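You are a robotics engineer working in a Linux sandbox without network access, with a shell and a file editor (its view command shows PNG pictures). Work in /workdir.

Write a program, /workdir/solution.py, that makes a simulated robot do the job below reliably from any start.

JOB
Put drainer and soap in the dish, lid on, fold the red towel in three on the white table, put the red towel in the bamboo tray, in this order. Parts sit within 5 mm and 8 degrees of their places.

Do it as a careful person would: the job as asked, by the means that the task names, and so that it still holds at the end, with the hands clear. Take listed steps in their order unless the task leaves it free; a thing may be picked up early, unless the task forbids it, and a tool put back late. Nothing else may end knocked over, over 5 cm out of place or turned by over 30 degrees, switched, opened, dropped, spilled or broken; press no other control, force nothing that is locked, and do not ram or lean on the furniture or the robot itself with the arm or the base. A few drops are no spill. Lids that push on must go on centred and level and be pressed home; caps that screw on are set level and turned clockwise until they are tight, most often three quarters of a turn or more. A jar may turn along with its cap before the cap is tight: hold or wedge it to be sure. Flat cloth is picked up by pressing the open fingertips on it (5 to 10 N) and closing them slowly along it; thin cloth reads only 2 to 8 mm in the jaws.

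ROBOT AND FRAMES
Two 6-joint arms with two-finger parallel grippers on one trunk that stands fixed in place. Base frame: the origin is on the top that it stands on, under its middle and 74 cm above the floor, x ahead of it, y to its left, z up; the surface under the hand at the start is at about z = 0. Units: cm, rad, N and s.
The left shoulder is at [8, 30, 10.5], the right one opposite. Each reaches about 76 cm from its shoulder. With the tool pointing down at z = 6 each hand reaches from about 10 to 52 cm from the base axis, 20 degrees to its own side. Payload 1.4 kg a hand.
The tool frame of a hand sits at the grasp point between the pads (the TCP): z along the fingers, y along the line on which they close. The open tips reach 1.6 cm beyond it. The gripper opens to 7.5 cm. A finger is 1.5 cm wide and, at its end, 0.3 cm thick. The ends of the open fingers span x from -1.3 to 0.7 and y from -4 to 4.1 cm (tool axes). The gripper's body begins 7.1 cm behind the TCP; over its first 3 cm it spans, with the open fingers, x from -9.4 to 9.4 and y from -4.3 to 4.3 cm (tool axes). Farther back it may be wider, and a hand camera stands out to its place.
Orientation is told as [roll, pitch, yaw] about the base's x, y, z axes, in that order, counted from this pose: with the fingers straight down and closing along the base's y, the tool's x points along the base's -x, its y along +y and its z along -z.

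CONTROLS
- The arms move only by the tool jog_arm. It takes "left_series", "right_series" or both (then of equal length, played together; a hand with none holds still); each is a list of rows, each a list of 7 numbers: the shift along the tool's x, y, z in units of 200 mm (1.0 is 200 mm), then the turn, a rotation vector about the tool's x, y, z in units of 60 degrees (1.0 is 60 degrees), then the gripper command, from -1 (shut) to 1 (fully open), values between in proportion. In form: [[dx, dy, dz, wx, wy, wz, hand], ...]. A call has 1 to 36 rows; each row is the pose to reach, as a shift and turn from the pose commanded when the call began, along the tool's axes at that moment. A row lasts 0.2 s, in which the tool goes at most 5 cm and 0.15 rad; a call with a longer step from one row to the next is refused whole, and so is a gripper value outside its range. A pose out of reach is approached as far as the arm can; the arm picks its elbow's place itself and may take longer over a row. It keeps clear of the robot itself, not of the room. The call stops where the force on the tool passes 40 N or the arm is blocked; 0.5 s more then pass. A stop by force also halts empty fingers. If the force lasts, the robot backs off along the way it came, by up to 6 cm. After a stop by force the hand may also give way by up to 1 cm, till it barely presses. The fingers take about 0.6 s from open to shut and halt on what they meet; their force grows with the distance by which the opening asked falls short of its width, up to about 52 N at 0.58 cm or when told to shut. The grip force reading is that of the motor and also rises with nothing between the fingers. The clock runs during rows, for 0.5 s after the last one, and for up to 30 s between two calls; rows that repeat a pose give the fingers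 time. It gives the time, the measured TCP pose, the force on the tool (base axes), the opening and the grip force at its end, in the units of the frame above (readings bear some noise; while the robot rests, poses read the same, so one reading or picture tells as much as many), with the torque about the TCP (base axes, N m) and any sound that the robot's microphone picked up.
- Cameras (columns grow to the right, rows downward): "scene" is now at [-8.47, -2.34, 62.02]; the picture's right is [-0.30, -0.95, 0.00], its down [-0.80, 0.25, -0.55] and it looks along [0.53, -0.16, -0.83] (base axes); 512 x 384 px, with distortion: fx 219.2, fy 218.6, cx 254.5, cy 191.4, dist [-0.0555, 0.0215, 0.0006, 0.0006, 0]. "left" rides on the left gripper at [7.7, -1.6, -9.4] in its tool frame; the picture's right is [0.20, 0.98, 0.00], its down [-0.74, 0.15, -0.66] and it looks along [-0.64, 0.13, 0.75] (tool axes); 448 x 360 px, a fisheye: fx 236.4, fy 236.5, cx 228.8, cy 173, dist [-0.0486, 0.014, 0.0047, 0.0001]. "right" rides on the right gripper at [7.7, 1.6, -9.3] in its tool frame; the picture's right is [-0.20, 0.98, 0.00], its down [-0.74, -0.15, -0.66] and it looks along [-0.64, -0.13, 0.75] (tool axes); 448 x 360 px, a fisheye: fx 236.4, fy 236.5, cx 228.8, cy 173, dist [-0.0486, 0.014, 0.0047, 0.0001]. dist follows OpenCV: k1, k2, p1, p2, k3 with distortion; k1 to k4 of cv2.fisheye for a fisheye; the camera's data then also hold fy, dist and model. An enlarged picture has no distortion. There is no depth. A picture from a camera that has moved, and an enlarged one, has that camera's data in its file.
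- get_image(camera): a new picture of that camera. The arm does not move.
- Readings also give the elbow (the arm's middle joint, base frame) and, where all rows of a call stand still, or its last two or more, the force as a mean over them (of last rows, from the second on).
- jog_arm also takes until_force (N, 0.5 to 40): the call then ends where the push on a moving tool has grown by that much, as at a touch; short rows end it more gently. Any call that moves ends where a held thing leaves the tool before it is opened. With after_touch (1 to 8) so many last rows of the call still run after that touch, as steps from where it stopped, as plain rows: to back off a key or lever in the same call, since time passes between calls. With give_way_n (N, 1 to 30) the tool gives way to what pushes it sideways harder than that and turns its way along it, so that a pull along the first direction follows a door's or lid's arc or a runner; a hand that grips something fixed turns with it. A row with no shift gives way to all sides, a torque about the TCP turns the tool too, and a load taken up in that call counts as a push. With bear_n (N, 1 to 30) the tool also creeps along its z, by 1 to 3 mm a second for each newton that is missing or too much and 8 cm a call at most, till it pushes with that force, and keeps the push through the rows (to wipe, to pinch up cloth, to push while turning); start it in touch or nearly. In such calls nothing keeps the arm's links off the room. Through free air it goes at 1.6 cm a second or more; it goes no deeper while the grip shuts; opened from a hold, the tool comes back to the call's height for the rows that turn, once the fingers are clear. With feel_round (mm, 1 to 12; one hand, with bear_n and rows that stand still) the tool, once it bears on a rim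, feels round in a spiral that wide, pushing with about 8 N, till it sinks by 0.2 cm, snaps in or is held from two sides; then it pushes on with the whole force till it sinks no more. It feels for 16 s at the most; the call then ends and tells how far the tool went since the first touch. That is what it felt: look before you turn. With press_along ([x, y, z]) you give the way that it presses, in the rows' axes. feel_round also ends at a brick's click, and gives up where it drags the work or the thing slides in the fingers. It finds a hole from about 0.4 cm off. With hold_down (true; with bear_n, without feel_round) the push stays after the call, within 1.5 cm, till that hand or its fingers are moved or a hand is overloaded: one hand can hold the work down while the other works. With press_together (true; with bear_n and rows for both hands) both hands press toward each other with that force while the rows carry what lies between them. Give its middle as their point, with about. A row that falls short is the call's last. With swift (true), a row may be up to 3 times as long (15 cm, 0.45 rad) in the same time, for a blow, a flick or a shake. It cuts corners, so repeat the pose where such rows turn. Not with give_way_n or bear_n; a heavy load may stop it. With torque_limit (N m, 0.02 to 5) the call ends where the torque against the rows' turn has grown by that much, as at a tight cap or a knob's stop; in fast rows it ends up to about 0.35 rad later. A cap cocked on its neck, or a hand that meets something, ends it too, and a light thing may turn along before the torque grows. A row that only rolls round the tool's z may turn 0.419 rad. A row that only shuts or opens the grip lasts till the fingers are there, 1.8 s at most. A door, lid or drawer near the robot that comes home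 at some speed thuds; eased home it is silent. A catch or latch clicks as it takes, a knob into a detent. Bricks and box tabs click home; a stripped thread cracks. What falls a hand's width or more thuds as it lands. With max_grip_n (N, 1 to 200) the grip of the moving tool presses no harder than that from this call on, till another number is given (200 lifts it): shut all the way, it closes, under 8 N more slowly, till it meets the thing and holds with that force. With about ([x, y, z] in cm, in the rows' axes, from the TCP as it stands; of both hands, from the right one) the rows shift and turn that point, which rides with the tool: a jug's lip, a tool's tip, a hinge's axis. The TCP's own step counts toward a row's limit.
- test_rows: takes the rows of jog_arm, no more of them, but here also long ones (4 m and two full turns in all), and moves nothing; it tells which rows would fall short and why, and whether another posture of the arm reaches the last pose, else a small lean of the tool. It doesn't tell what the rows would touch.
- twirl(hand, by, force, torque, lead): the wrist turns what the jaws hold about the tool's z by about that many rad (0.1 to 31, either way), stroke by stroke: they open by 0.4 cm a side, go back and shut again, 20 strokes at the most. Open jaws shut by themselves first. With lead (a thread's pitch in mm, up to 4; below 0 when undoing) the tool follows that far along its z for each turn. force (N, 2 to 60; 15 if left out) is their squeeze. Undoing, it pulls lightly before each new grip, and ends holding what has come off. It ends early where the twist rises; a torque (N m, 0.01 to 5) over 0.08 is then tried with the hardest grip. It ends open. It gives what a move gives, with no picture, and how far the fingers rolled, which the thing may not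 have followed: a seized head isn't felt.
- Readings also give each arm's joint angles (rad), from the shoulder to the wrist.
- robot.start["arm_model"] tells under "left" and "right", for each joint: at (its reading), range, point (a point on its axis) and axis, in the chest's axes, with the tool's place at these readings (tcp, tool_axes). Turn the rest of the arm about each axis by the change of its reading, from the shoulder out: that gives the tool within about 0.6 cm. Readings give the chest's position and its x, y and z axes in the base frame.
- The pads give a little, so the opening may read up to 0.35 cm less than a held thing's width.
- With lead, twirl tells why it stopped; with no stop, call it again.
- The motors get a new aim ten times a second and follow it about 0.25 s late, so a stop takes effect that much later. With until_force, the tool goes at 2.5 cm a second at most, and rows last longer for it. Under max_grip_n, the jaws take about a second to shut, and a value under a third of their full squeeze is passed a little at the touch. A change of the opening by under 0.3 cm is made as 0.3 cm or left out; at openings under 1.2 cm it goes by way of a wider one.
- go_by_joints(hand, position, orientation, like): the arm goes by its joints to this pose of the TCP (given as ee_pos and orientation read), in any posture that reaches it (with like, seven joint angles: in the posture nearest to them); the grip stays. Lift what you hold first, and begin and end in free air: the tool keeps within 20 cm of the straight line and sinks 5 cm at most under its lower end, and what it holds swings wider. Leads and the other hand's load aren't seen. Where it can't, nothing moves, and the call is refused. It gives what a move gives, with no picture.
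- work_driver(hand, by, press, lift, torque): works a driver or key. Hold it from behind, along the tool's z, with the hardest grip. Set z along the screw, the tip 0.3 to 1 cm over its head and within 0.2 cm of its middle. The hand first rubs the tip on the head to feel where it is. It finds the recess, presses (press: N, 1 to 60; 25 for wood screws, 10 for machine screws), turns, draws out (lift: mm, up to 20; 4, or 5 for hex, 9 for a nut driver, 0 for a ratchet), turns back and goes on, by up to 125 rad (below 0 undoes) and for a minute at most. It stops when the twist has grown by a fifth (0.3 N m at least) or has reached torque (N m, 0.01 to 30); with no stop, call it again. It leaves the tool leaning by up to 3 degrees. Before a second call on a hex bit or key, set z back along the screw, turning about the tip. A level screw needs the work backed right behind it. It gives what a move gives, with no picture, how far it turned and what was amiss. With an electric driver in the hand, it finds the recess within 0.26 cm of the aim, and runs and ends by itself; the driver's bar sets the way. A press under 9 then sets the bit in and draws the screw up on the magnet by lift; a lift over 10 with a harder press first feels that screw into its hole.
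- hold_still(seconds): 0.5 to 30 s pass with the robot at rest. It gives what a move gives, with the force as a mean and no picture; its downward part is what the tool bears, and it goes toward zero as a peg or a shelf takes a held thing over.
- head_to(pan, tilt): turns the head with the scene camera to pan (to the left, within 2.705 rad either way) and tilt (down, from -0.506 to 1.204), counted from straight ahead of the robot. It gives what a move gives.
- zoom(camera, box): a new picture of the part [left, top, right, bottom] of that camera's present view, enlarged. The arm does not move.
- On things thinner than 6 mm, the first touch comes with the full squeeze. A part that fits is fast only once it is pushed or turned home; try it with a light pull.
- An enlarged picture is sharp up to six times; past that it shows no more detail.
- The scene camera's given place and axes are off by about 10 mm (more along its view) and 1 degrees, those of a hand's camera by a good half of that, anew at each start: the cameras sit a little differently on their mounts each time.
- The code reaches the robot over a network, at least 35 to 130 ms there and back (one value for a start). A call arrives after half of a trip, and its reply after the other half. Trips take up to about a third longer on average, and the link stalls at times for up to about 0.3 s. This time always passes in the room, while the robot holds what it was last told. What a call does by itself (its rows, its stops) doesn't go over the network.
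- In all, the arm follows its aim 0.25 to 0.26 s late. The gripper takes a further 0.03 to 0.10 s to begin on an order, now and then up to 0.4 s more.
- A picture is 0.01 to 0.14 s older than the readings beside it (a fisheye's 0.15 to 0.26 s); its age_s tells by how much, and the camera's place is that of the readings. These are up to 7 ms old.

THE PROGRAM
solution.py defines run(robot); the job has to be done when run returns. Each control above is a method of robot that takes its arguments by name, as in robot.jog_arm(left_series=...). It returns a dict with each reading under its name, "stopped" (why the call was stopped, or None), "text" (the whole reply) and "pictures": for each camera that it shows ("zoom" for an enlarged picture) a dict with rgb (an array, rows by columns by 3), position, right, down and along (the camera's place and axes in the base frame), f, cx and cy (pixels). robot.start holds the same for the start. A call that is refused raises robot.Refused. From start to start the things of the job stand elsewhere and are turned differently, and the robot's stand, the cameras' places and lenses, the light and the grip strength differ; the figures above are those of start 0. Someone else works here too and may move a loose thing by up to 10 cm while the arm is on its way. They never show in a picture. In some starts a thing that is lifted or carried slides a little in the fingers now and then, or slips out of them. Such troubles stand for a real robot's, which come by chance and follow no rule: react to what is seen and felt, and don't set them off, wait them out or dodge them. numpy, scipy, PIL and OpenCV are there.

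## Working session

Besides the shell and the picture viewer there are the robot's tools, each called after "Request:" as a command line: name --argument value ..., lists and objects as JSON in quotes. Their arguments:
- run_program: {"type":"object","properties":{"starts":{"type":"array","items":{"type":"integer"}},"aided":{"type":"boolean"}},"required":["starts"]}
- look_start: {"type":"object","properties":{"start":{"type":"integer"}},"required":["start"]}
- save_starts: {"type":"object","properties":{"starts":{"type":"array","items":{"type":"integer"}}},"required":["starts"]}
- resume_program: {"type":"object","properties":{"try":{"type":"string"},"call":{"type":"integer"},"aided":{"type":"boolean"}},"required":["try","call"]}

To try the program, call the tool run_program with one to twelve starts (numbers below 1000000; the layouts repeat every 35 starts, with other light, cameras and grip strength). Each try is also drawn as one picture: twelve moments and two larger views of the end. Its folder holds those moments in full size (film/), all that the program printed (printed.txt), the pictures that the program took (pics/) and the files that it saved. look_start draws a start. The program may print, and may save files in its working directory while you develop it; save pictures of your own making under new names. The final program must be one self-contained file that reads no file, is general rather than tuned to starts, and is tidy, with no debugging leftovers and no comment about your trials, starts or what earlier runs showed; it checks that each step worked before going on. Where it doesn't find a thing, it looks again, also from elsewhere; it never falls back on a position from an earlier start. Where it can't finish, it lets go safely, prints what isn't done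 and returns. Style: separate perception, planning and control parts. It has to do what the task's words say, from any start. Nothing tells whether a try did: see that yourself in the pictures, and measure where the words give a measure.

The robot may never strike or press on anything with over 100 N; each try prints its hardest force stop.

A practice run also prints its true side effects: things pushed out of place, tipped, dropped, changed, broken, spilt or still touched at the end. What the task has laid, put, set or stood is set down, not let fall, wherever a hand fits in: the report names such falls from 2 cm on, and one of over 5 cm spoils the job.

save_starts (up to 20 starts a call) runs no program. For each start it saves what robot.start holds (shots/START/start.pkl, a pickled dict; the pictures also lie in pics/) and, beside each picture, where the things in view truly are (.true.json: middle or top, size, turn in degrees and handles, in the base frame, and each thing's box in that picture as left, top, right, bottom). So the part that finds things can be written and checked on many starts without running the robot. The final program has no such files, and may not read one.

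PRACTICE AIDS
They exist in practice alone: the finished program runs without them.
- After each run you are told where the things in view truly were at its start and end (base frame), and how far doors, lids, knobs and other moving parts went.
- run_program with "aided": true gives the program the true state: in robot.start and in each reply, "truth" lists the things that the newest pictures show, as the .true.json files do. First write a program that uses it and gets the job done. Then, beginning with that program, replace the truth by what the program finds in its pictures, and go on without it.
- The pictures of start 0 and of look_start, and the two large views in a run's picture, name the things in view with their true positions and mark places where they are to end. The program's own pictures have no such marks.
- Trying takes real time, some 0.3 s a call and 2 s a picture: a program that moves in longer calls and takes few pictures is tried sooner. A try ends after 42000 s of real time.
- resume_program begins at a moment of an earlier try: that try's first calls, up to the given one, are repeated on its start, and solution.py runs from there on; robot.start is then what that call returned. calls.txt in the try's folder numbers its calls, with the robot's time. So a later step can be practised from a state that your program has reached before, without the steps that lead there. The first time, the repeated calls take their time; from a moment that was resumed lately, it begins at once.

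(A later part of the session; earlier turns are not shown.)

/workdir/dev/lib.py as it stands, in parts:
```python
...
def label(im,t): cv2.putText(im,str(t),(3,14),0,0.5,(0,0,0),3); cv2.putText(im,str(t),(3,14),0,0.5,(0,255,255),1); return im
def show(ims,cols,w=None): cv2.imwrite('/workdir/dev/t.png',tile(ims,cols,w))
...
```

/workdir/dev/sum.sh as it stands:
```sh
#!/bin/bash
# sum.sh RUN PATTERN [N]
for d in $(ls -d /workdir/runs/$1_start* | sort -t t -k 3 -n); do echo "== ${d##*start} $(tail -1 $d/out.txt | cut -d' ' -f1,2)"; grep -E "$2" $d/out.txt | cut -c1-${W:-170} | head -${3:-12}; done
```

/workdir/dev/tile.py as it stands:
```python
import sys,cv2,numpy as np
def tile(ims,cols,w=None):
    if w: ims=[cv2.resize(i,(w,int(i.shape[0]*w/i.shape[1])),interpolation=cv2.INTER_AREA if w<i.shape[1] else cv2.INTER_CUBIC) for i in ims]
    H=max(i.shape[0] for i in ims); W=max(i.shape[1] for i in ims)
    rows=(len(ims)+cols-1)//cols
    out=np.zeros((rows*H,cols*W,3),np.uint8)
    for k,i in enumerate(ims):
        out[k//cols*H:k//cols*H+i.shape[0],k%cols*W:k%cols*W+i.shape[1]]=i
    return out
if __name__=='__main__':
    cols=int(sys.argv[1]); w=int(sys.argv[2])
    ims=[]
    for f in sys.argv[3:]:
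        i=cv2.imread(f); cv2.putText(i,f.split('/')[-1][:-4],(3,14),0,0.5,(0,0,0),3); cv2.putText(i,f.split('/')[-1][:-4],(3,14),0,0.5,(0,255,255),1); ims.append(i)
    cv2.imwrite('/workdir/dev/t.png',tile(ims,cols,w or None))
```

Request:
run_program --starts '[68,70,72,73,74,76,77,78,80,81,83,85]' --aided true

```text
start 68: the program ran to its end; ended at 290 s after 243 calls; force stops 0; side effects: none; picture: runs/032_start68/film.png
truly, at the start (base frame, cm): teal soap dish middle [55.4, -7.5, 0.7], turned -146.0 degrees; slatted soap drainer middle [49.3, 6.4, 0.7], turned -156.0 degrees; purple soap bar middle [34.1, -0.1, 1.0], turned 1.0 degrees; teal china lid middle [21.4, -14.1, 3.2], turned 85.0 degrees; red towel middle [32.0, 22.3, 2.0], its own corners [[42.1, 32.2, 0.3], [27.3, 27.1, 0.3], [22.2, 22.8, 3.0], [41.5, 12.7, 0.3]], 26% lying open; white table top [27.1, 20.7, 0.0], turned 101.0 degrees; bamboo tray inside top [21.7, 58.9, 0.6], turned 95.0 degrees; succulent middle [11.2, -44.6, 5.3], turned 101.0 degrees; bamboo tray middle [21.7, 58.9, 1.4], turned 95.0 degrees
truly, at the end (base frame, cm): teal soap dish middle [55.1, -7.1, 0.7], turned -146.0 degrees; teal china lid middle [55.3, -7.0, 3.7], turned 34.0 degrees; red towel middle [22.4, 58.3, 1.5], its own corners [[36.8, 65.5, 3.1], [7.7, 65.5, 1.7], [8.7, 49.1, 1.7], [36.8, 51.1, 2.4]], 35% lying open; white table top [27.1, 20.7, 0.0], turned 101.0 degrees; bamboo tray inside top [21.7, 58.3, 0.6], turned 93.0 degrees

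start 70: the program ran to its end; ended at 286 s after 259 calls; force stops 0; side effects: none; picture: runs/032_start70/film.png
truly, at the start (base frame, cm): teal soap dish middle [36.2, -34.8, 0.7], turned 57.0 degrees; slatted soap drainer middle [46.4, -19.6, 0.7], turned 160.0 degrees; purple soap bar middle [35.4, -11.2, 1.0], turned -110.0 degrees; teal china lid middle [18.6, -16.9, 3.2], turned -149.0 degrees; red towel middle [43.0, 4.0, 1.8], its own corners [[56.0, 10.4, 0.3], [40.1, 10.7, 0.3], [22.4, 2.6, 0.5], [48.8, -9.4, 0.3]], 33% lying open; white table top [31.8, 7.7, 0.0], turned 76.0 degrees; bamboo tray inside top [47.2, 46.7, 0.6], turned 97.0 degrees; bamboo tray middle [47.2, 46.7, 1.4], turned 97.0 degrees
truly, at the end (base frame, cm): teal soap dish middle [35.9, -34.6, 0.7], turned 57.0 degrees; teal china lid middle [36.0, -34.9, 3.7], turned -123.0 degrees; red towel middle [47.3, 47.0, 1.5], its own corners [[61.8, 55.0, 0.9], [32.2, 54.7, 1.3], [33.2, 37.5, 0.9], [62.1, 40.2, 0.9]], 37% lying open; white table top [31.8, 7.7, 0.0], turned 76.0 degrees; bamboo tray inside top [47.3, 46.7, 0.6], turned 93.0 degrees

start 72: the program ran to its end; ended at 281 s after 239 calls; force stops 0; side effects: none; picture: runs/032_start72/film.png
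truly, at the start (base frame, cm): teal soap dish middle [20.4, -21.2, 0.7], turned -87.0 degrees; slatted soap drainer middle [21.9, 5.6, 0.7], turned 129.0 degrees; purple soap bar middle [42.7, -1.4, 1.0], turned -75.0 degrees; teal china lid middle [10.0, -7.6, 3.2], turned -128.0 degrees; red towel middle [35.0, 20.1, 2.0], its own corners [[46.5, 28.5, 2.3], [32.3, 26.8, 0.3], [16.9, 23.0, 4.4], [39.8, 7.5, 0.3]], 29% lying open; white table top [27.0, 24.4, 0.0], turned 56.0 degrees; bamboo tray inside top [55.7, 54.8, 0.6], turned 52.0 degrees; bamboo tray middle [55.7, 54.8, 1.4], turned 52.0 degrees
truly, at the end (base frame, cm): teal soap dish middle [20.3, -21.2, 0.7], turned -87.0 degrees; teal china lid middle [20.2, -21.3, 3.7], turned -87.0 degrees; red towel middle [55.7, 54.5, 1.7], its own corners [[71.9, 50.6, 1.2], [49.4, 69.7, 2.1], [38.9, 56.7, 0.9], [62.8, 40.0, 0.9]], 34% lying open; white table top [27.0, 24.4, 0.0], turned 56.0 degrees; bamboo tray inside top [55.7, 54.7, 0.6], turned 53.0 degrees

start 73: the program ran to its end; ended at 269 s after 228 calls; force stops 0; side effects: none; picture: runs/032_start73/film.png
truly, at the start (base frame, cm): teal soap dish middle [30.4, -19.6, 0.7], turned 174.0 degrees; slatted soap drainer middle [43.7, -16.0, 0.7], turned 56.0 degrees; purple soap bar middle [50.6, -0.8, 1.0], turned -154.0 degrees; teal china lid middle [48.5, -35.7, 3.2], turned 175.0 degrees; red towel middle [35.9, 7.8, 2.0], its own corners [[48.0, 16.0, 0.9], [32.0, 13.4, 0.3], [16.5, 4.5, 2.7], [43.4, -2.6, 0.3]], 29% lying open; white table top [24.8, 5.7, 0.0], turned 89.0 degrees; bamboo tray inside top [37.3, 33.7, 0.6], turned 97.0 degrees; bamboo tray middle [37.3, 33.7, 1.4], turned 97.0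 degrees
truly, at the end (base frame, cm): teal soap dish middle [30.5, -18.9, 0.7], turned 174.0 degrees; teal china lid middle [30.6, -18.9, 3.7], turned 174.0 degrees; red towel middle [36.8, 33.2, 1.5], its own corners [[50.5, 43.4, 1.0], [21.4, 39.9, 0.9], [24.0, 22.9, 0.9], [52.3, 29.7, 0.9]], 36% lying open; white table top [24.8, 5.7, 0.0], turned 89.0 degrees; bamboo tray inside top [37.6, 33.5, 0.6], turned 96.0 degrees

start 74: the program ran to its end; ended at 272 s after 227 calls; force stops 0; side effects: none; picture: runs/032_start74/film.png
truly, at the start (base frame, cm): teal soap dish middle [34.1, -27.7, 0.7], turned 71.0 degrees; slatted soap drainer middle [32.9, -40.6, 0.7], turned -3.0 degrees; purple soap bar middle [48.1, -9.6, 1.0], turned 65.0 degrees; teal china lid middle [17.7, -12.4, 3.2], turned -131.0 degrees; red towel middle [34.2, 5.8, 2.0], its own corners [[47.5, 10.2, 0.8], [32.1, 12.5, 0.3], [25.8, 12.1, 3.2], [38.1, -6.6, 0.3]], 27% lying open; white table top [26.8, 7.5, 0.0], turned 76.0 degrees; bamboo tray inside top [36.1, 45.9, 0.6], turned 88.0 degrees; bamboo tray middle [36.1, 45.9, 1.4], turned 88.0 degrees
truly, at the end (base frame, cm): teal soap dish middle [34.5, -27.8, 0.7], turned 71.0 degrees; teal china lid middle [34.5, -27.6, 3.7], turned -110.0 degrees; red towel middle [36.7, 45.4, 1.5], its own corners [[52.1, 51.8, 2.4], [23.0, 54.3, 1.3], [21.9, 37.2, 0.9], [50.5, 38.1, 0.9]], 35% lying open; white table top [26.8, 7.5, 0.0], turned 76.0 degrees; bamboo tray inside top [36.4, 45.6, 0.6], turned 87.0 degrees

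start 76: the program ran to its end; ended at 277 s after 233 calls; force stops 1, the hardest at 40 N; side effects: none; picture: runs/032_start76/film.png
truly, at the start (base frame, cm): teal soap dish middle [23.3, -24.7, 0.7], turned 15.0 degrees; slatted soap drainer middle [37.9, -11.5, 0.7], turned -37.0 degrees; purple soap bar middle [50.6, 2.7, 1.0], turned 177.0 degrees; teal china lid middle [19.2, -0.2, 3.2], turned 144.0 degrees; red towel middle [32.6, 15.6, 1.9], its own corners [[47.0, 16.3, 0.9], [33.4, 22.8, 0.3], [13.4, 22.6, 0.3], [31.3, 3.1, 0.3]], 31% lying open; white table top [25.2, 21.0, 0.0], turned 59.0 degrees; bamboo tray inside top [43.1, 44.3, 0.6], turned 58.0 degrees; bamboo tray middle [43.1, 44.3, 1.4], turned 58.0 degrees
truly, at the end (base frame, cm): teal soap dish middle [23.1, -24.2, 0.7], turned 15.0 degrees; teal china lid middle [23.0, -24.3, 3.7], turned -166.0 degrees; red towel middle [46.7, 43.0, 1.6], its own corners [[62.9, 41.3, 2.1], [39.4, 58.2, 1.6], [31.9, 47.6, 0.9], [50.8, 26.8, 0.9]], 34% lying open; white table top [25.2, 21.0, 0.0], turned 59.0 degrees; bamboo tray inside top [43.9, 44.1, 0.6], turned 57.0 degrees

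start 77: the program ran to its end; ended at 260 s after 235 calls; force stops 0; side effects: none; picture: runs/032_start77/film.png
truly, at the start (base frame, cm): teal soap dish middle [39.5, -22.0, 0.7], turned 25.0 degrees; slatted soap drainer middle [41.2, -43.0, 0.7], turned 160.0 degrees; purple soap bar middle [53.1, -18.9, 1.0], turned 2.0 degrees; teal china lid middle [21.5, -33.6, 3.2], turned -57.0 degrees; red towel middle [34.9, -0.7, 2.0], its own corners [[47.7, 5.5, 1.0], [32.0, 5.6, 0.3], [24.2, 4.8, 2.4], [38.8, -12.7, 0.3]], 26% lying open; white table top [30.5, -0.2, 0.0], turned 87.0 degrees; bamboo tray inside top [38.9, 30.7, 0.6], turned 80.0 degrees; bamboo tray middle [38.9, 30.7, 1.4], turned 80.0 degrees
truly, at the end (base frame, cm): teal soap dish middle [39.5, -22.1, 0.7], turned 25.0 degrees; teal china lid middle [39.5, -21.8, 3.7], turned 25.0 degrees; red towel middle [38.7, 30.6, 1.7], its own corners [[53.8, 36.0, 1.7], [24.7, 38.1, 2.2], [23.0, 25.2, 0.9], [50.5, 21.7, 0.9]], 33% lying open; white table top [30.5, -0.2, 0.0], turned 87.0 degrees; bamboo tray inside top [39.3, 30.5, 0.6], turned 80.0 degrees; bamboo tray middle [39.3, 30.5, 1.4], turned 80.0 degrees

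start 78: the program ran to its end; ended at 340 s after 309 calls; force stops 0; side effects: none; picture: runs/032_start78/film.png
truly, at the start (base frame, cm): teal soap dish middle [40.0, -35.6, 0.7], turned -63.0 degrees; slatted soap drainer middle [49.4, -17.3, 0.7], turned -95.0 degrees; purple soap bar middle [54.0, 3.2, 1.0], turned 107.0 degrees; teal china lid middle [19.5, -17.6, 3.2], turned 128.0 degrees; red towel middle [39.3, -0.1, 1.9], its own corners [[50.4, 9.5, 0.9], [34.7, 5.7, 0.3], [20.3, -6.9, 0.3], [48.5, -10.8, 0.3]], 33% lying open; white table top [29.0, 10.5, 0.0], turned 88.0 degrees; bamboo tray inside top [37.2, 37.8, 0.6], turned 90.0 degrees; bamboo tray middle [37.2, 37.8, 1.4], turned 90.0 degrees
truly, at the end (base frame, cm): teal soap dish middle [40.5, -35.2, 0.7], turned -63.0 degrees; teal china lid middle [40.6, -35.3, 3.7], turned 117.0 degrees; red towel middle [37.1, 38.5, 1.7], its own corners [[51.9, 46.0, 1.2], [22.9, 46.6, 2.0], [23.7, 28.6, 0.9], [52.3, 33.1, 0.9]], 35% lying open; white table top [29.0, 10.5, 0.0], turned 88.0 degrees; bamboo tray inside top [37.7, 38.0, 0.6], turned 87.0 degrees; bamboo tray middle [37.7, 38.0, 1.4], turned 87.0 degrees

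start 80: the program ran to its end; ended at 302 s after 258 calls; force stops 0; side effects: none; picture: runs/032_start80/film.png
truly, at the start (base frame, cm): teal soap dish middle [48.6, -33.4, 0.7], turned -10.0 degrees; slatted soap drainer middle [56.7, -14.0, 0.7], turned 60.0 degrees; purple soap bar middle [52.5, 6.5, 1.0], turned -20.0 degrees; teal china lid middle [25.7, -23.4, 3.2], turned -7.0 degrees; red towel middle [33.5, 8.6, 1.9], its own corners [[41.0, 21.0, 0.5], [27.5, 12.1, 0.3], [16.9, -1.7, 2.8], [44.5, 2.0, 0.3]], 28% lying open; white table top [25.1, 8.1, 0.0], turned 100.0 degrees; bamboo tray inside top [31.0, 43.9, 0.6], turned 109.0 degrees; bamboo tray middle [31.0, 43.9, 1.4], turned 109.0 degrees; succulent middle [8.0, -56.8, 5.3], turned 100.0 degrees
truly, at the end (base frame, cm): teal soap dish middle [48.6, -33.4, 0.7], turned -10.0 degrees; teal china lid middle [48.7, -33.4, 3.7], turned -10.0 degrees; red towel middle [31.0, 45.1, 1.6], its own corners [[47.2, 46.2, 3.0], [22.1, 31.7, 3.0], [14.8, 45.8, 1.5], [39.7, 59.1, 1.7]], 33% lying open; white table top [25.1, 8.1, 0.0], turned 100.0 degrees; bamboo tray inside top [30.7, 43.8, 0.6], turned 109.0 degrees; bamboo tray middle [30.7, 43.8, 1.4], turned 109.0 degrees

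start 81: the program ran to its end; ended at 909 s after 665 calls; force stops 1, the hardest at 51 N; side effects: none; picture: runs/032_start81/film.png
truly, at the start (base frame, cm): teal soap dish middle [34.6, -25.5, 0.7], turned 72.0 degrees; slatted soap drainer middle [49.2, -49.5, 0.7], turned -12.0 degrees; purple soap bar middle [45.3, -29.5, 1.0], turned -122.0 degrees; teal china lid middle [28.7, -46.7, 3.2], turned 32.0 degrees; red towel middle [35.5, -2.6, 2.0], its own corners [[44.3, 8.5, 0.7], [30.2, 1.8, 0.3], [24.2, -3.8, 3.5], [45.8, -10.3, 0.3]], 28% lying open; white table top [29.1, -3.2, 0.0], turned 84.0 degrees; bamboo tray inside top [37.8, 25.1, 0.6], turned 81.0 degrees; bamboo tray middle [37.8, 25.1, 1.4], turned 81.0 degrees; succulent middle [-5.5, -60.7, 5.3], turned 84.0 degrees
truly, at the end (base frame, cm): teal soap dish middle [32.0, -27.2, 0.7], turned 72.0 degrees; slatted soap drainer middle [32.1, -27.7, 1.3], turned 72.0 degrees; teal china lid middle [30.1, -30.6, 4.3], turned 74.0 degrees; red towel middle [37.9, 26.5, 1.6], its own corners [[53.3, 32.6, 1.2], [24.7, 35.5, 2.6], [22.8, 19.3, 0.9], [49.8, 15.6, 0.9]], 35% lying open; white table top [29.1, -3.2, 0.0], turned 84.0 degrees; bamboo tray inside top [37.6, 26.0, 0.6], turned 80.0 degrees; bamboo tray middle [37.6, 26.0, 1.4], turned 80.0 degrees

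start 83: the program ran to its end; ended at 273 s after 244 calls; force stops 0; side effects: none; picture: runs/032_start83/film.png
truly, at the start (base frame, cm): teal soap dish middle [40.8, -10.2, 0.7], turned 46.0 degrees; slatted soap drainer middle [23.8, -20.0, 0.7], turned -139.0 degrees; purple soap bar middle [31.1, -2.5, 1.0], turned 8.0 degrees; teal china lid middle [24.4, 5.7, 3.2], turned -136.0 degrees; red towel middle [41.0, 24.7, 2.0], its own corners [[53.4, 22.7, 1.7], [41.3, 29.7, 0.3], [22.2, 31.5, 0.3], [39.2, 12.3, 0.5]], 31% lying open; white table top [33.5, 28.7, 0.0], turned 54.0 degrees; bamboo tray inside top [53.1, 50.0, 0.6], turned 34.0 degrees; bamboo tray middle [53.1, 50.0, 1.4], turned 34.0 degrees
truly, at the end (base frame, cm): teal soap dish middle [40.8, -10.2, 0.7], turned 46.0 degrees; teal china lid middle [41.0, -10.3, 3.7], turned -134.0 degrees; red towel middle [51.3, 49.0, 1.7], its own corners [[64.9, 39.9, 3.8], [50.7, 65.3, 0.9], [37.2, 56.5, 0.9], [54.5, 34.1, 0.9]], 34% lying open; white table top [33.5, 28.7, 0.0], turned 54.0 degrees; bamboo tray inside top [52.5, 49.7, 0.6], turned 33.0 degrees

start 85: the program ran to its end; ended at 283 s after 238 calls; force stops 0; side effects: none; picture: runs/032_start85/film.png
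truly, at the start (base frame, cm): teal soap dish middle [33.1, -3.9, 0.7], turned 49.0 degrees; slatted soap drainer middle [33.8, -18.1, 0.7], turned -114.0 degrees; purple soap bar middle [19.1, 7.4, 1.0], turned 137.0 degrees; teal china lid middle [17.1, -12.9, 3.2], turned -118.0 degrees; red towel middle [41.1, 22.0, 2.0], its own corners [[55.2, 18.4, 0.8], [43.4, 28.8, 0.3], [26.9, 34.8, 4.1], [38.3, 9.1, 0.3]], 29% lying open; white table top [36.2, 25.1, 0.0], turned 46.0 degrees; bamboo tray middle [62.5, 46.9, 1.4], turned 65.0 degrees
truly, at the end (base frame, cm): teal soap dish middle [36.8, -11.0, 0.7], turned 1.0 degrees; teal china lid middle [36.6, -11.2, 3.7], turned -179.0 degrees; red towel middle [63.3, 46.8, 1.5], its own corners [[80.6, 45.8, 1.7], [54.7, 60.5, 0.9], [46.3, 44.1, 0.9], [73.7, 36.0, 0.9]], 37% lying open; white table top [36.2, 25.1, 0.0], turned 46.0 degrees; bamboo tray inside top [61.9, 45.5, 0.6], turned 63.0 degrees
```

```bash
cd /workdir/dev; W=190 ./sum.sh 032 'failed|FAILED|CRASH|PARTS|STOWED| M | ! ' 12 | cut -c1-190; python3 - <<'E'
exec(open('/workdir/dev/lib.py').read())
ims=[label(cv2.imread(sorted(glob.glob(d+'/*_towel.jpg'))[-1]),d[-2:]) for d in sorted(glob.glob('/workdir/runs/032_*'))]
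show(ims,4,400)
E
```

```text
== 68 243 289s/1016
108 92s/253 PARTS [[0.06,0.08,0.65,0.00,0],[0.14,0.03,1.95,0.00,0],[-0.22,0.03,0.55,0.00,0]]
223 264s/943 M laid [[6.3,-15.6,3.1],[7.9,13.7,1.9]] [[-7.8,-14.8,2.4],[-8.3,13.4,1.8]] len 29.2 28.2 0.36 4.30
242 289s/1015 STOWED True
243 289s/1016 M end [[6.4,-15.5,3.1],[7.9,13.6,1.7]] [[-8.0,-14.7,2.4],[-8.5,13.5,1.7]] len 29.1 28.2 0.35 3.90
== 70 259 284s/905
18 12s/29 failed the drainer is not where it should be
122 96s/218 PARTS [[0.00,0.00,0.65,0.00,0],[-0.16,0.25,1.95,0.00,0],[-0.20,-0.25,0.55,0.00,0]]
239 262s/835 M laid [[7.5,-15.1,1.0],[8.8,14.6,1.3]] [[-7.3,-14.2,0.9],[-8.3,14.6,0.9]] len 29.7 28.8 0.37 4.00
258 284s/904 STOWED True
259 284s/905 M end [[7.5,-14.9,0.9],[8.8,14.7,1.3]] [[-7.3,-14.4,0.9],[-8.4,14.6,0.9]] len 29.6 29.0 0.37 3.80
== 72 239 280s/901
101 89s/209 PARTS [[-0.11,-0.09,0.65,1.00,0],[-0.11,-0.09,1.95,0.00,0],[0.09,-0.11,0.55,0.00,0]]
218 256s/824 M laid [[6.4,-15.4,1.2],[8.3,14.0,2.1]] [[-7.6,-14.5,0.9],[-8.4,14.5,0.9]] len 29.5 29.0 0.35 3.40
238 280s/900 STOWED True
239 280s/901 M end [[6.5,-15.4,1.2],[8.2,14.1,2.1]] [[-7.5,-14.5,0.9],[-8.5,14.6,0.9]] len 29.5 29.2 0.34 3.40
== 73 228 268s/917
91 79s/214 PARTS [[0.01,-0.10,0.65,-1.00,0],[0.24,-0.38,1.95,1.00,0],[-0.10,-0.01,0.55,0.00,0]]
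208 246s/842 M laid [[8.6,-13.9,1.0],[8.1,15.3,1.0]] [[-5.1,-14.3,0.9],[-9.1,14.6,0.9]] len 29.2 29.2 0.36 4.40
227 268s/916 STOWED True
228 268s/917 M end [[8.5,-13.9,1.0],[8.1,15.4,0.9]] [[-5.3,-14.2,0.9],[-9.1,14.6,0.9]] len 29.3 29.1 0.36 4.40
== 74 227 270s/922
90 81s/217 PARTS [[0.00,0.00,0.65,-1.00,0],[0.06,0.13,1.95,-1.00,0],[0.19,0.07,0.55,-1.00,0]]
206 247s/839 M laid [[7.0,-15.1,2.4],[8.0,13.9,1.3]] [[-6.8,-14.5,0.9],[-9.1,14.1,0.9]] len 29.1 28.7 0.35 3.90
226 270s/921 STOWED True
227 270s/922 M end [[7.0,-15.4,2.4],[8.0,13.8,1.3]] [[-6.8,-14.5,0.9],[-9.1,14.0,0.9]] len 29.2 28.6 0.35 3.80
== 76 233 276s/951
94 81s/197 PARTS [[0.00,0.00,0.65,0.00,0],[0.03,0.10,1.95,0.00,0],[-0.12,-0.07,0.55,-1.00,0]]
120 127s/410 ! jog_arm  [right hand out of reach, approached as far as the arm can: row 10 (row 10: joint 6 at its end (1 is at the shoulder); short by 0.7 cm and 0.052 rad)]
213 258s/896 M laid [[7.8,-17.4,2.7],[9.3,11.5,1.6]] [[-10.7,-15.2,0.9],[-3.7,11.9,0.9]] len 29.0 28.0 0.34 3.70
217 264s/906 ! jog_arm stopped in row 2 (left hand): the force on the tool passed its limit at 40 N (the readings are from after the  
232 276s/950 STOWED True
233 276s/951 M end [[8.0,-17.5,2.1],[9.4,11.5,1.6]] [[-10.8,-15.2,0.9],[-3.6,12.0,0.9]] len 28.9 28.1 0.34 3.70
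== 77 235 259s/848
99 81s/220 PARTS [[-0.09,0.04,0.65,0.00,0],[0.13,0.05,1.95,0.00,0],[0.13,0.27,0.55,0.00,0]]
215 240s/793 M laid [[8.0,-13.2,1.7],[4.7,15.7,2.2]] [[-6.7,-12.6,0.9],[-8.3,15.1,0.9]] len 29.1 27.7 0.34 3.70
234 259s/848 STOWED True
235 259s/848 M end [[7.9,-13.3,1.7],[4.9,15.7,2.2]] [[-6.7,-12.6,0.9],[-8.0,15.1,0.9]] len 29.2 27.7 0.33 3.70
== 78 309 338s/1030
89 69s/194 failed the soap cannot be lined up
157 128s/320 PARTS [[0.18,-0.09,0.65,0.00,0],[0.13,0.04,1.95,0.00,0],[0.13,0.04,0.55,0.00,0]]
250 266s/761 failed the towel is not where it was seen
289 316s/966 M laid [[8.7,-13.7,1.3],[7.9,15.2,2.0]] [[-4.2,-14.8,0.9],[-10.1,13.5,0.9]] len 28.9 29.0 0.35 4.40
308 338s/1029 STOWED True
309 338s/1030 M end [[8.7,-13.8,1.2],[7.8,15.2,2.0]] [[-4.1,-14.8,0.9],[-10.1,13.5,0.9]] len 29.0 29.0 0.35 4.40
== 80 258 302s/1095
111 88s/243 PARTS [[-0.12,0.08,0.65,1.00,0],[-0.06,-0.21,1.95,0.00,0],[0.10,0.02,0.55,0.00,0]]
238 280s/1029 M laid [[-3.1,-16.4,3.0],[-8.6,12.2,3.0]] [[11.5,-13.3,1.8],[7.2,14.2,1.6]] len 29.2 27.9 0.33 3.50
257 302s/1094 STOWED True
258 302s/1095 M end [[-3.1,-16.4,3.0],[-8.6,12.1,3.0]] [[11.5,-13.5,1.7],[7.1,14.4,1.5]] len 29.0 28.2 0.33 3.60
== 81 
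100 80s/192 PARTS [[-0.06,0.19,0.65,0.00,0],[0.19,0.06,1.95,-1.00,0],[0.16,-0.16,0.55,0.00,0]]
140 141s/430 ! jog_arm  [left hand out of reach, approached as far as the arm can: row 11 (row 11: the arm would meet the robot's body; short by 0.6 cm and 0.017 rad)]
228 281s/1094 ! jog_arm stopped in row 4 (left hand): the held thing left the tool; the commanded pose is now the measured one 
324 431s/1880 ! jog_arm  [right hand out of reach, approached as far as the arm can: row 6 (row 6: the arm would meet the robot's body; short by 0.3 cm and 0.052 rad)]
325 431s/1882 failed the towel has slipped or caught
326 433s/1894 ! jog_arm  [right hand out of reach, approached as far as the arm can: row 7 (row 7: the arm would meet the robot's body; short by 2.2 cm and 0.0 rad)]
340 448s/1930 ! jog_arm stopped in row 10 (left hand): the force on the tool passed its limit at 51 N (the readings are from after the 
340 448s/1930 failed an arm was stopped on its way
472 629s/2805 failed the fingers get no hold of the towel
510 686s/3026 ! jog_arm stopped in row 6 (left hand): the held thing left the tool; the commanded pose is now the measured one 
511 686s/3026 failed the towel has slipped or caught
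645 880s/3709 ! jog_arm  [left hand out of reach, approached as far as the arm can: row 6 (row 6: the arm would meet the other arm; short by 2.8 cm and 0.017 rad)]
== 83 244 272s/953
104 83s/200 PARTS [[-0.07,0.07,0.65,-1.00,0],[-0.42,0.01,1.95,-1.00,0],[0.07,-0.21,0.55,0.00,0]]
222 249s/886 M laid [[5.1,-14.9,3.8],[7.0,14.1,0.9]] [[-6.8,-14.1,0.9],[-9.1,14.0,0.9]] len 29.0 28.2 0.34 4.00
243 272s/952 STOWED True
244 272s/953 M end [[5.1,-15.0,3.8],[7.0,14.1,0.9]] [[-6.8,-14.2,0.9],[-9.1,14.0,0.9]] len 29.1 28.3 0.34 4.00
== 85 238 282s/997
98 84s/218 PARTS [[0.08,0.07,0.65,-1.00,0],[0.28,-0.02,1.95,0.00,0],[0.13,-0.15,0.55,0.00,0]]
217 258s/906 M laid [[8.6,-16.4,1.7],[10.0,13.3,0.9]] [[-3.3,-14.8,0.9],[-8.4,13.2,0.9]] len 29.8 28.5 0.38 4.20
237 282s/997 STOWED True
238 282s/997 M end [[8.8,-16.5,1.7],[10.1,13.2,0.9]] [[-3.1,-14.8,0.9],[-8.3,13.3,0.9]] len 29.8 28.6 0.37 3.90
```

View /workdir/dev/t.png

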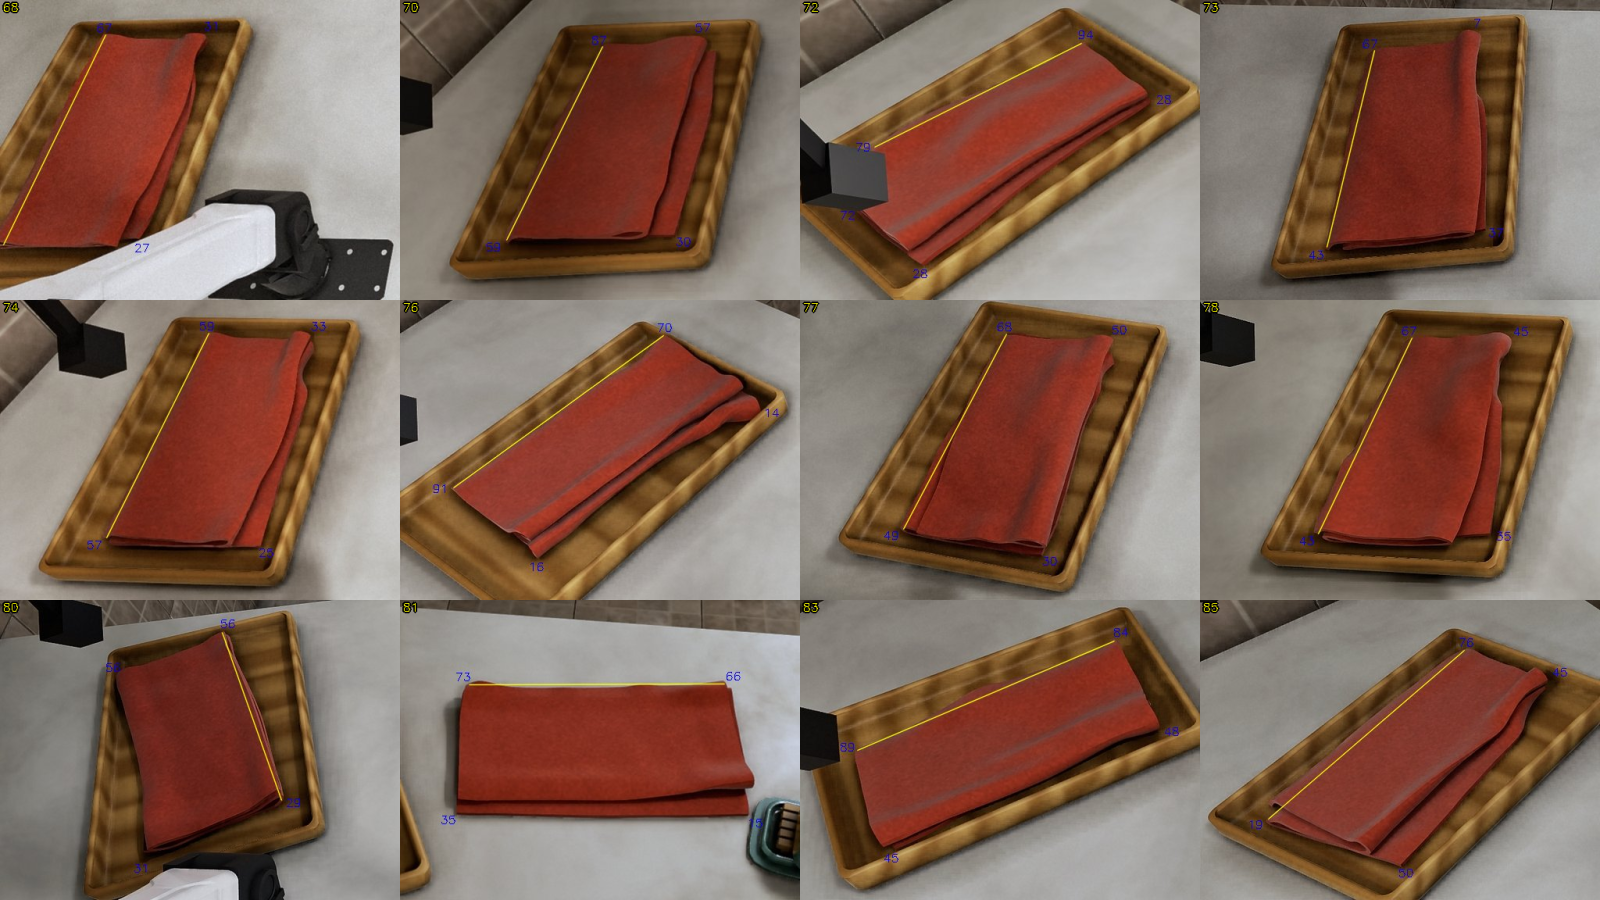

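```bash
cd /workdir/dev; grep -E 'towel \[|site|lower edge|failed| ! |found lid' ../runs/032_start81/out.txt | sed -n '4,200p' | cut -c1-130 | head -90; ls ../runs/032_start81 | wc -l; python3 - <<'E'
exec(open('/workdir/dev/lib.py').read())
ims=[label(cv2.imread(f),f.split('/')[-1][:3]) for f in sorted(glob.glob('/workdir/runs/032_start81/*_towel.jpg'))]
show(ims,5,320)
E
```

```text
100 80s/192 found lid 1.00 [34.84,-25.47,0.5]
103 80s/194 found lid 1.00 [34.83,-25.47,0.5]
105 80s/196 towel [[37.49,-4.05],0.74,27.65,20.17] 396.56 0 False
105 80s/196 spread site [42.0,-4.0,-0.17] 1.40
132 126s/400 found lid 1.00 [34.84,-25.47,0.5]
134 126s/401 towel [[27.68,-0.03],1.42,32.14,27.53] 725.25 0 False
134 126s/402 spread site [42.0,-4.0,-0.17] 1.36
140 141s/430 ! jog_arm  [left hand out of reach, approached as far as the arm can: row 11 (row 11: the arm would meet the robot's 
160 173s/584 found lid 1.00 [34.83,-25.47,0.5]
162 173s/586 towel [[19.57,0.86],1.29,34.91,16.07] 422.81 0 False
162 173s/587 spread site [42.0,-4.0,-0.17] 0.97
188 217s/800 found lid 1.00 [34.84,-25.47,0.5]
190 217s/801 towel [[21.14,0.75],1.35,38.37,14.93] 404.12 0 False
190 217s/802 spread site [42.0,-4.0,-0.17] 0.96
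216 261s/1028 found lid 1.00 [34.84,-25.47,0.5]
218 261s/1030 towel [[21.24,5.57],1.39,28.47,16.06] 353.19 0 False
218 261s/1031 spread site [42.0,-4.0,-0.17] 0.91
228 281s/1094 ! jog_arm stopped in row 4 (left hand): the held thing left the tool; the commanded pose is now the measured one 
251 316s/1269 found lid 1.00 [34.84,-25.47,0.5]
253 316s/1271 towel [[27.58,-1.93],0.01,28.45,21.53] 471.16 0 False
253 316s/1272 spread site [42.0,-4.0,-0.17] 0.91
283 370s/1501 found lid 0.50 None
285 370s/1503 towel [[25.78,-21.35],2.81,32.95,18.68] 442.12 0 False
285 370s/1504 spread site [42.0,-4.0,-0.17] 0.91
285 370s/1505 spread site [42.0,-4.0,-0.17] 0.91
309 406s/1737 found lid 0.50 None
311 406s/1739 towel [[23.52,5.46],0.85,20.21,16.01] 250.94 0 False
311 406s/1740 spread site [42.0,-4.0,-0.17] 0.91
324 431s/1880 ! jog_arm  [right hand out of reach, approached as far as the arm can: row 6 (row 6: the arm would meet the robot's 
325 431s/1882 failed the towel has slipped or caught
326 433s/1894 ! jog_arm  [right hand out of reach, approached as far as the arm can: row 7 (row 7: the arm would meet the robot's 
337 441s/1918 found lid 0.50 None
339 441s/1920 towel [[23.07,4.45],1.02,20.92,17.02] 275.34 0 False
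339 441s/1921 spread site [42.0,-4.0,-0.17] 0.90
340 448s/1930 ! jog_arm stopped in row 10 (left hand): the force on the tool passed its limit at 51 N (the readings are from after
340 448s/1930 failed an arm was stopped on its way
348 452s/1940 found lid 0.50 None
350 452s/1941 towel [[23.06,4.42],1.02,20.95,17.04] 275.16 0 False
350 452s/1942 spread site [42.0,-4.0,-0.17] 0.91
380 501s/2214 found lid 0.50 None
382 501s/2216 towel [[17.98,-3.4],1.47,32.20,18.29] 405.62 0 False
382 501s/2217 spread site [42.0,-4.0,-0.17] 0.91
412 550s/2450 found lid 0.50 None
414 550s/2451 towel [[19.75,1.18],1.26,36.65,17.20] 441.41 0 False
414 550s/2452 spread site [42.0,-4.0,-0.17] 0.91
444 592s/2660 found lid 0.50 None
446 592s/2662 towel [[20.1,-1.31],1.37,43.66,16.11] 491.84 0 False
446 592s/2662 spread site [42.0,-4.0,-0.17] 0.91
472 629s/2805 failed the fingers get no hold of the towel
484 641s/2833 found lid 0.50 None
486 641s/2835 towel [[20.14,-1.5],1.38,43.68,16.31] 492.50 0 False
486 641s/2836 spread site [42.0,-4.0,-0.17] 0.91
510 686s/3026 ! jog_arm stopped in row 6 (left hand): the held thing left the tool; the commanded pose is now the measured one 
511 686s/3026 failed the towel has slipped or caught
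511 686s/3027 spread site [42.0,-4.0,-0.17] 0.91
526 716s/3131 found lid 0.55 [29.23,-32.18,0.0]
528 716s/3132 towel [[24.04,-11.49],0.09,41.93,19.61] 576.91 0 False
528 716s/3133 spread site [42.0,-4.0,-0.17] 0.77
558 763s/3314 found lid 0.52 [28.87,-31.84,0.5]
560 763s/3316 towel [[30.36,-1.87],2.90,32.21,32.17] 935.75 1 False
560 763s/3321 fold site [34.0,-6.0,0.0] 2.95
578 798s/3437 lower edge [34.0,-6.0,0.0] [35.45,-6.5,-0.02] 29.80 0.96 0.94
582 802s/3455 lower edge [35.45,-6.5,-0.02] [35.35,-6.55,-0.01] 29.70 0.95 0.94
598 821s/3526 found lid 0.51 [28.86,-31.83,0.5]
600 821s/3527 towel [[44.67,-6.87],1.56,31.33,18.89] 544.44 1 True
621 847s/3575 found lid 0.51 [28.86,-31.83,0.5]
623 847s/3577 towel [[44.66,-6.98],1.56,31.10,18.88] 543.00 1 True
645 880s/3709 ! jog_arm  [left hand out of reach, approached as far as the arm can: row 6 (row 6: the arm would meet the other arm
645 880s/3709 failed an arm was stopped on its way
215
```

View /workdir/dev/t.png

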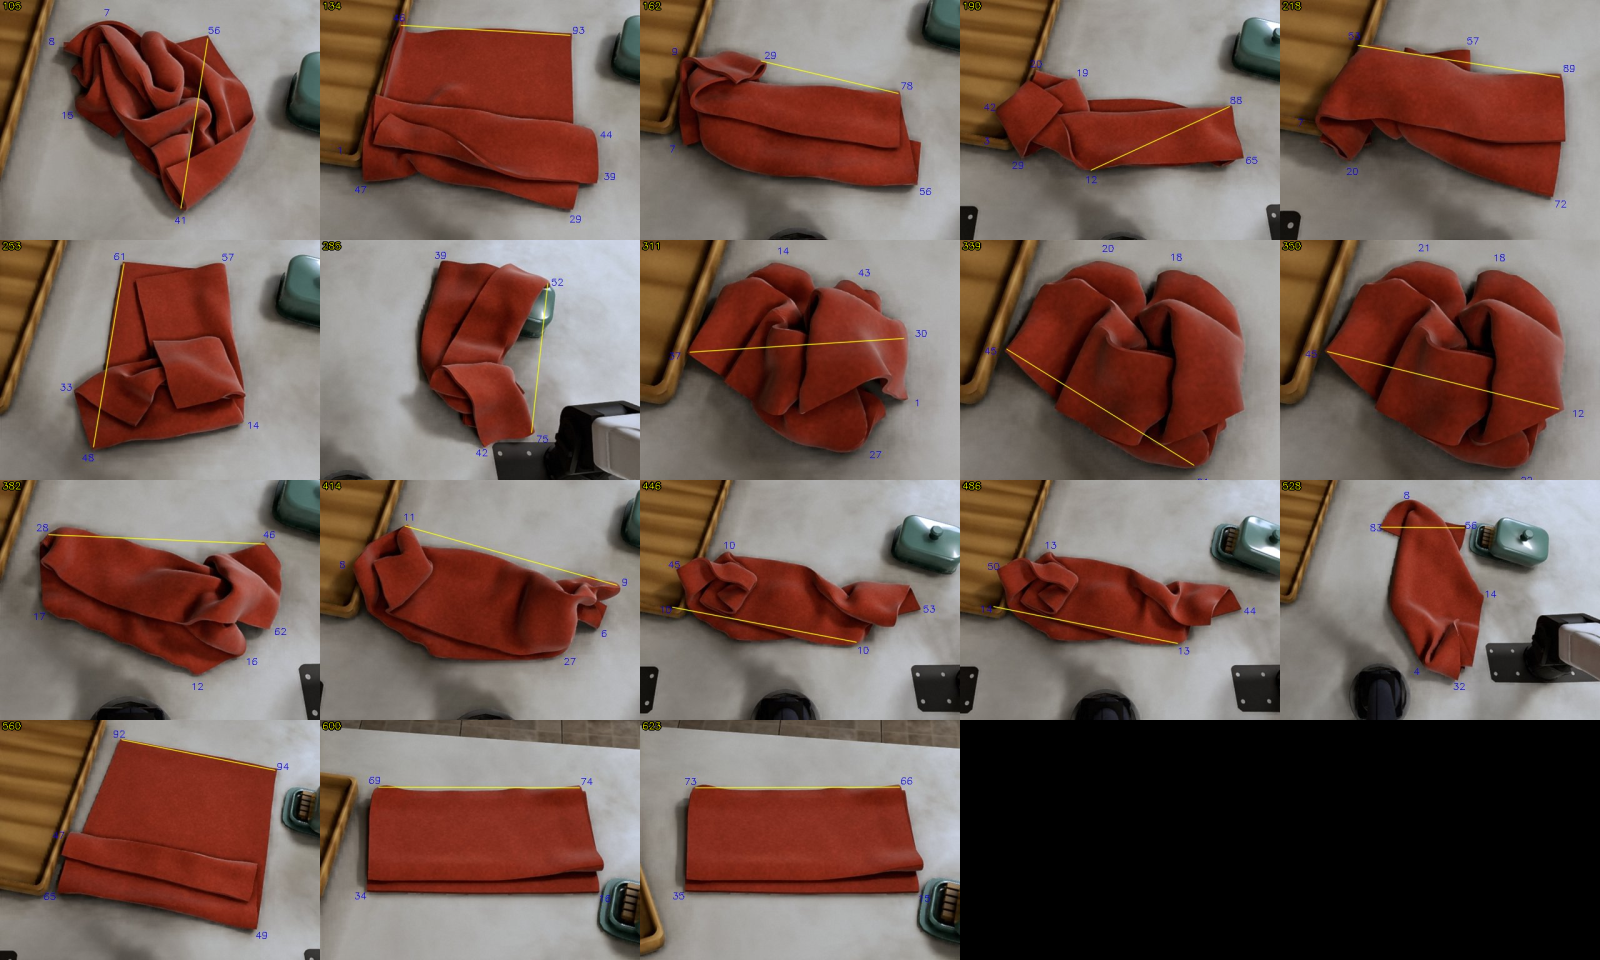

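```bash
cd /workdir/dev; awk '$1>=105 && $1<=158' ../runs/032_start81/out.txt | grep -vE 'found' | cut -c1-150; python3 - <<'E'
exec(open('/workdir/dev/lib.py').read())
fs=[f for f in sorted(glob.glob('/workdir/runs/032_start81/*.jpg')) if 105<int(f.split('/')[-1][:3])<158 and 'released' not in f and 'right' not in f]
show([label(cv2.resize(cv2.imread(f),(400,300)),f.split('/')[-1][:-4]) for f in fs],4,400)
E
```

```text
105 80s/196 towel [[37.49,-4.05],0.74,27.65,20.17] 396.56 0 False
105 80s/196 T look [[44.3,8.5,0.7],[30.2,1.8,0.3],[24.2,-3.8,3.5],[45.8,-10.3,0.3]] 0.28 6.00
105 80s/196 spread site [42.0,-4.0,-0.17] 1.40
105 80s/199 pinch left [23.26,-6.54] 0.22 0.21
106 88s/208 pinch right [43.2,-9.75] 0.22 0.91
109 92s/214 flat left [-1.03,-1.43]
109 92s/214 aimed left [-1.66,-0.31] 0.90
110 92s/215 flat right [0.27,0.77]
110 92s/215 aimed right [-0.22,0.45] 0.95
111 94s/225 pressed {left:[[-0.36,-0.11,0.43],[-1.00,5.20,12.70]],right:[[0.05,-0.04,0.32],[2.30,1.30,12.50]]}
115 98s/251 lifted {left:0.75,right:0.38}
120 107s/320 T leg [[44.6,-10.3,0.3],[30.1,10.2,0.3],[38.0,11.1,37.7],[33.1,-15.9,37.8]] 0.16 39.20
122 110s/336 T leg [[43.7,-15.1,3.9],[42.3,10.7,7.4],[46.8,9.2,46.1],[42.4,-18.0,46.6]] 0.09 48.00
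124 117s/377 T leg [[39.4,-13.7,0.3],[38.9,11.8,4.6],[22.5,14.3,5.6],[18.2,-13.1,5.2]] 0.50 6.90
134 126s/401 towel [[27.68,-0.03],1.42,32.14,27.53] 725.25 0 False
134 126s/401 T look [[39.4,-13.7,0.3],[38.9,11.8,4.6],[24.1,12.4,3.3],[15.5,-14.3,0.5]] 0.50 4.60
134 126s/402 spread site [42.0,-4.0,-0.17] 1.36
134 126s/405 pinch left [14.62,-10.1] 0.51 0.78
135 134s/413 pinch right [37.46,-11.82] 0.31 0.80
138 138s/418 flat left [-0.63,-0.93]
138 138s/418 aimed left [-0.63,-0.93] 0.94
139 138s/419 flat right [0.07,-0.13]
139 138s/419 aimed right [0.07,-0.13] 0.95
140 141s/430 ! jog_arm  [left hand out of reach, approached as far as the arm can: row 11 (row 11: the arm would meet the robot's body; short by 0.6 c
140 141s/430 pressed {left:[[-0.38,0.12,0.58],[-0.60,0.50,13.40]],right:[[0.23,-0.17,0.29],[-3.40,-1.20,12.50]]}
144 144s/455 lifted {left:0.45,right:0.37}
148 153s/514 T leg [[32.6,-16.5,37.8],[35.2,-19.5,12.0],[40.9,15.4,13.1],[37.6,5.8,39.4]] 0.10 39.40
150 156s/530 T leg [[41.7,-18.5,46.6],[45.5,-22.2,21.4],[51.5,12.5,22.2],[43.9,3.0,45.6]] 0.12 46.80
152 162s/560 T leg [[19.2,-13.0,6.3],[16.3,-16.1,0.3],[24.2,14.3,2.7],[21.0,8.5,5.8]] 0.28 6.60
```

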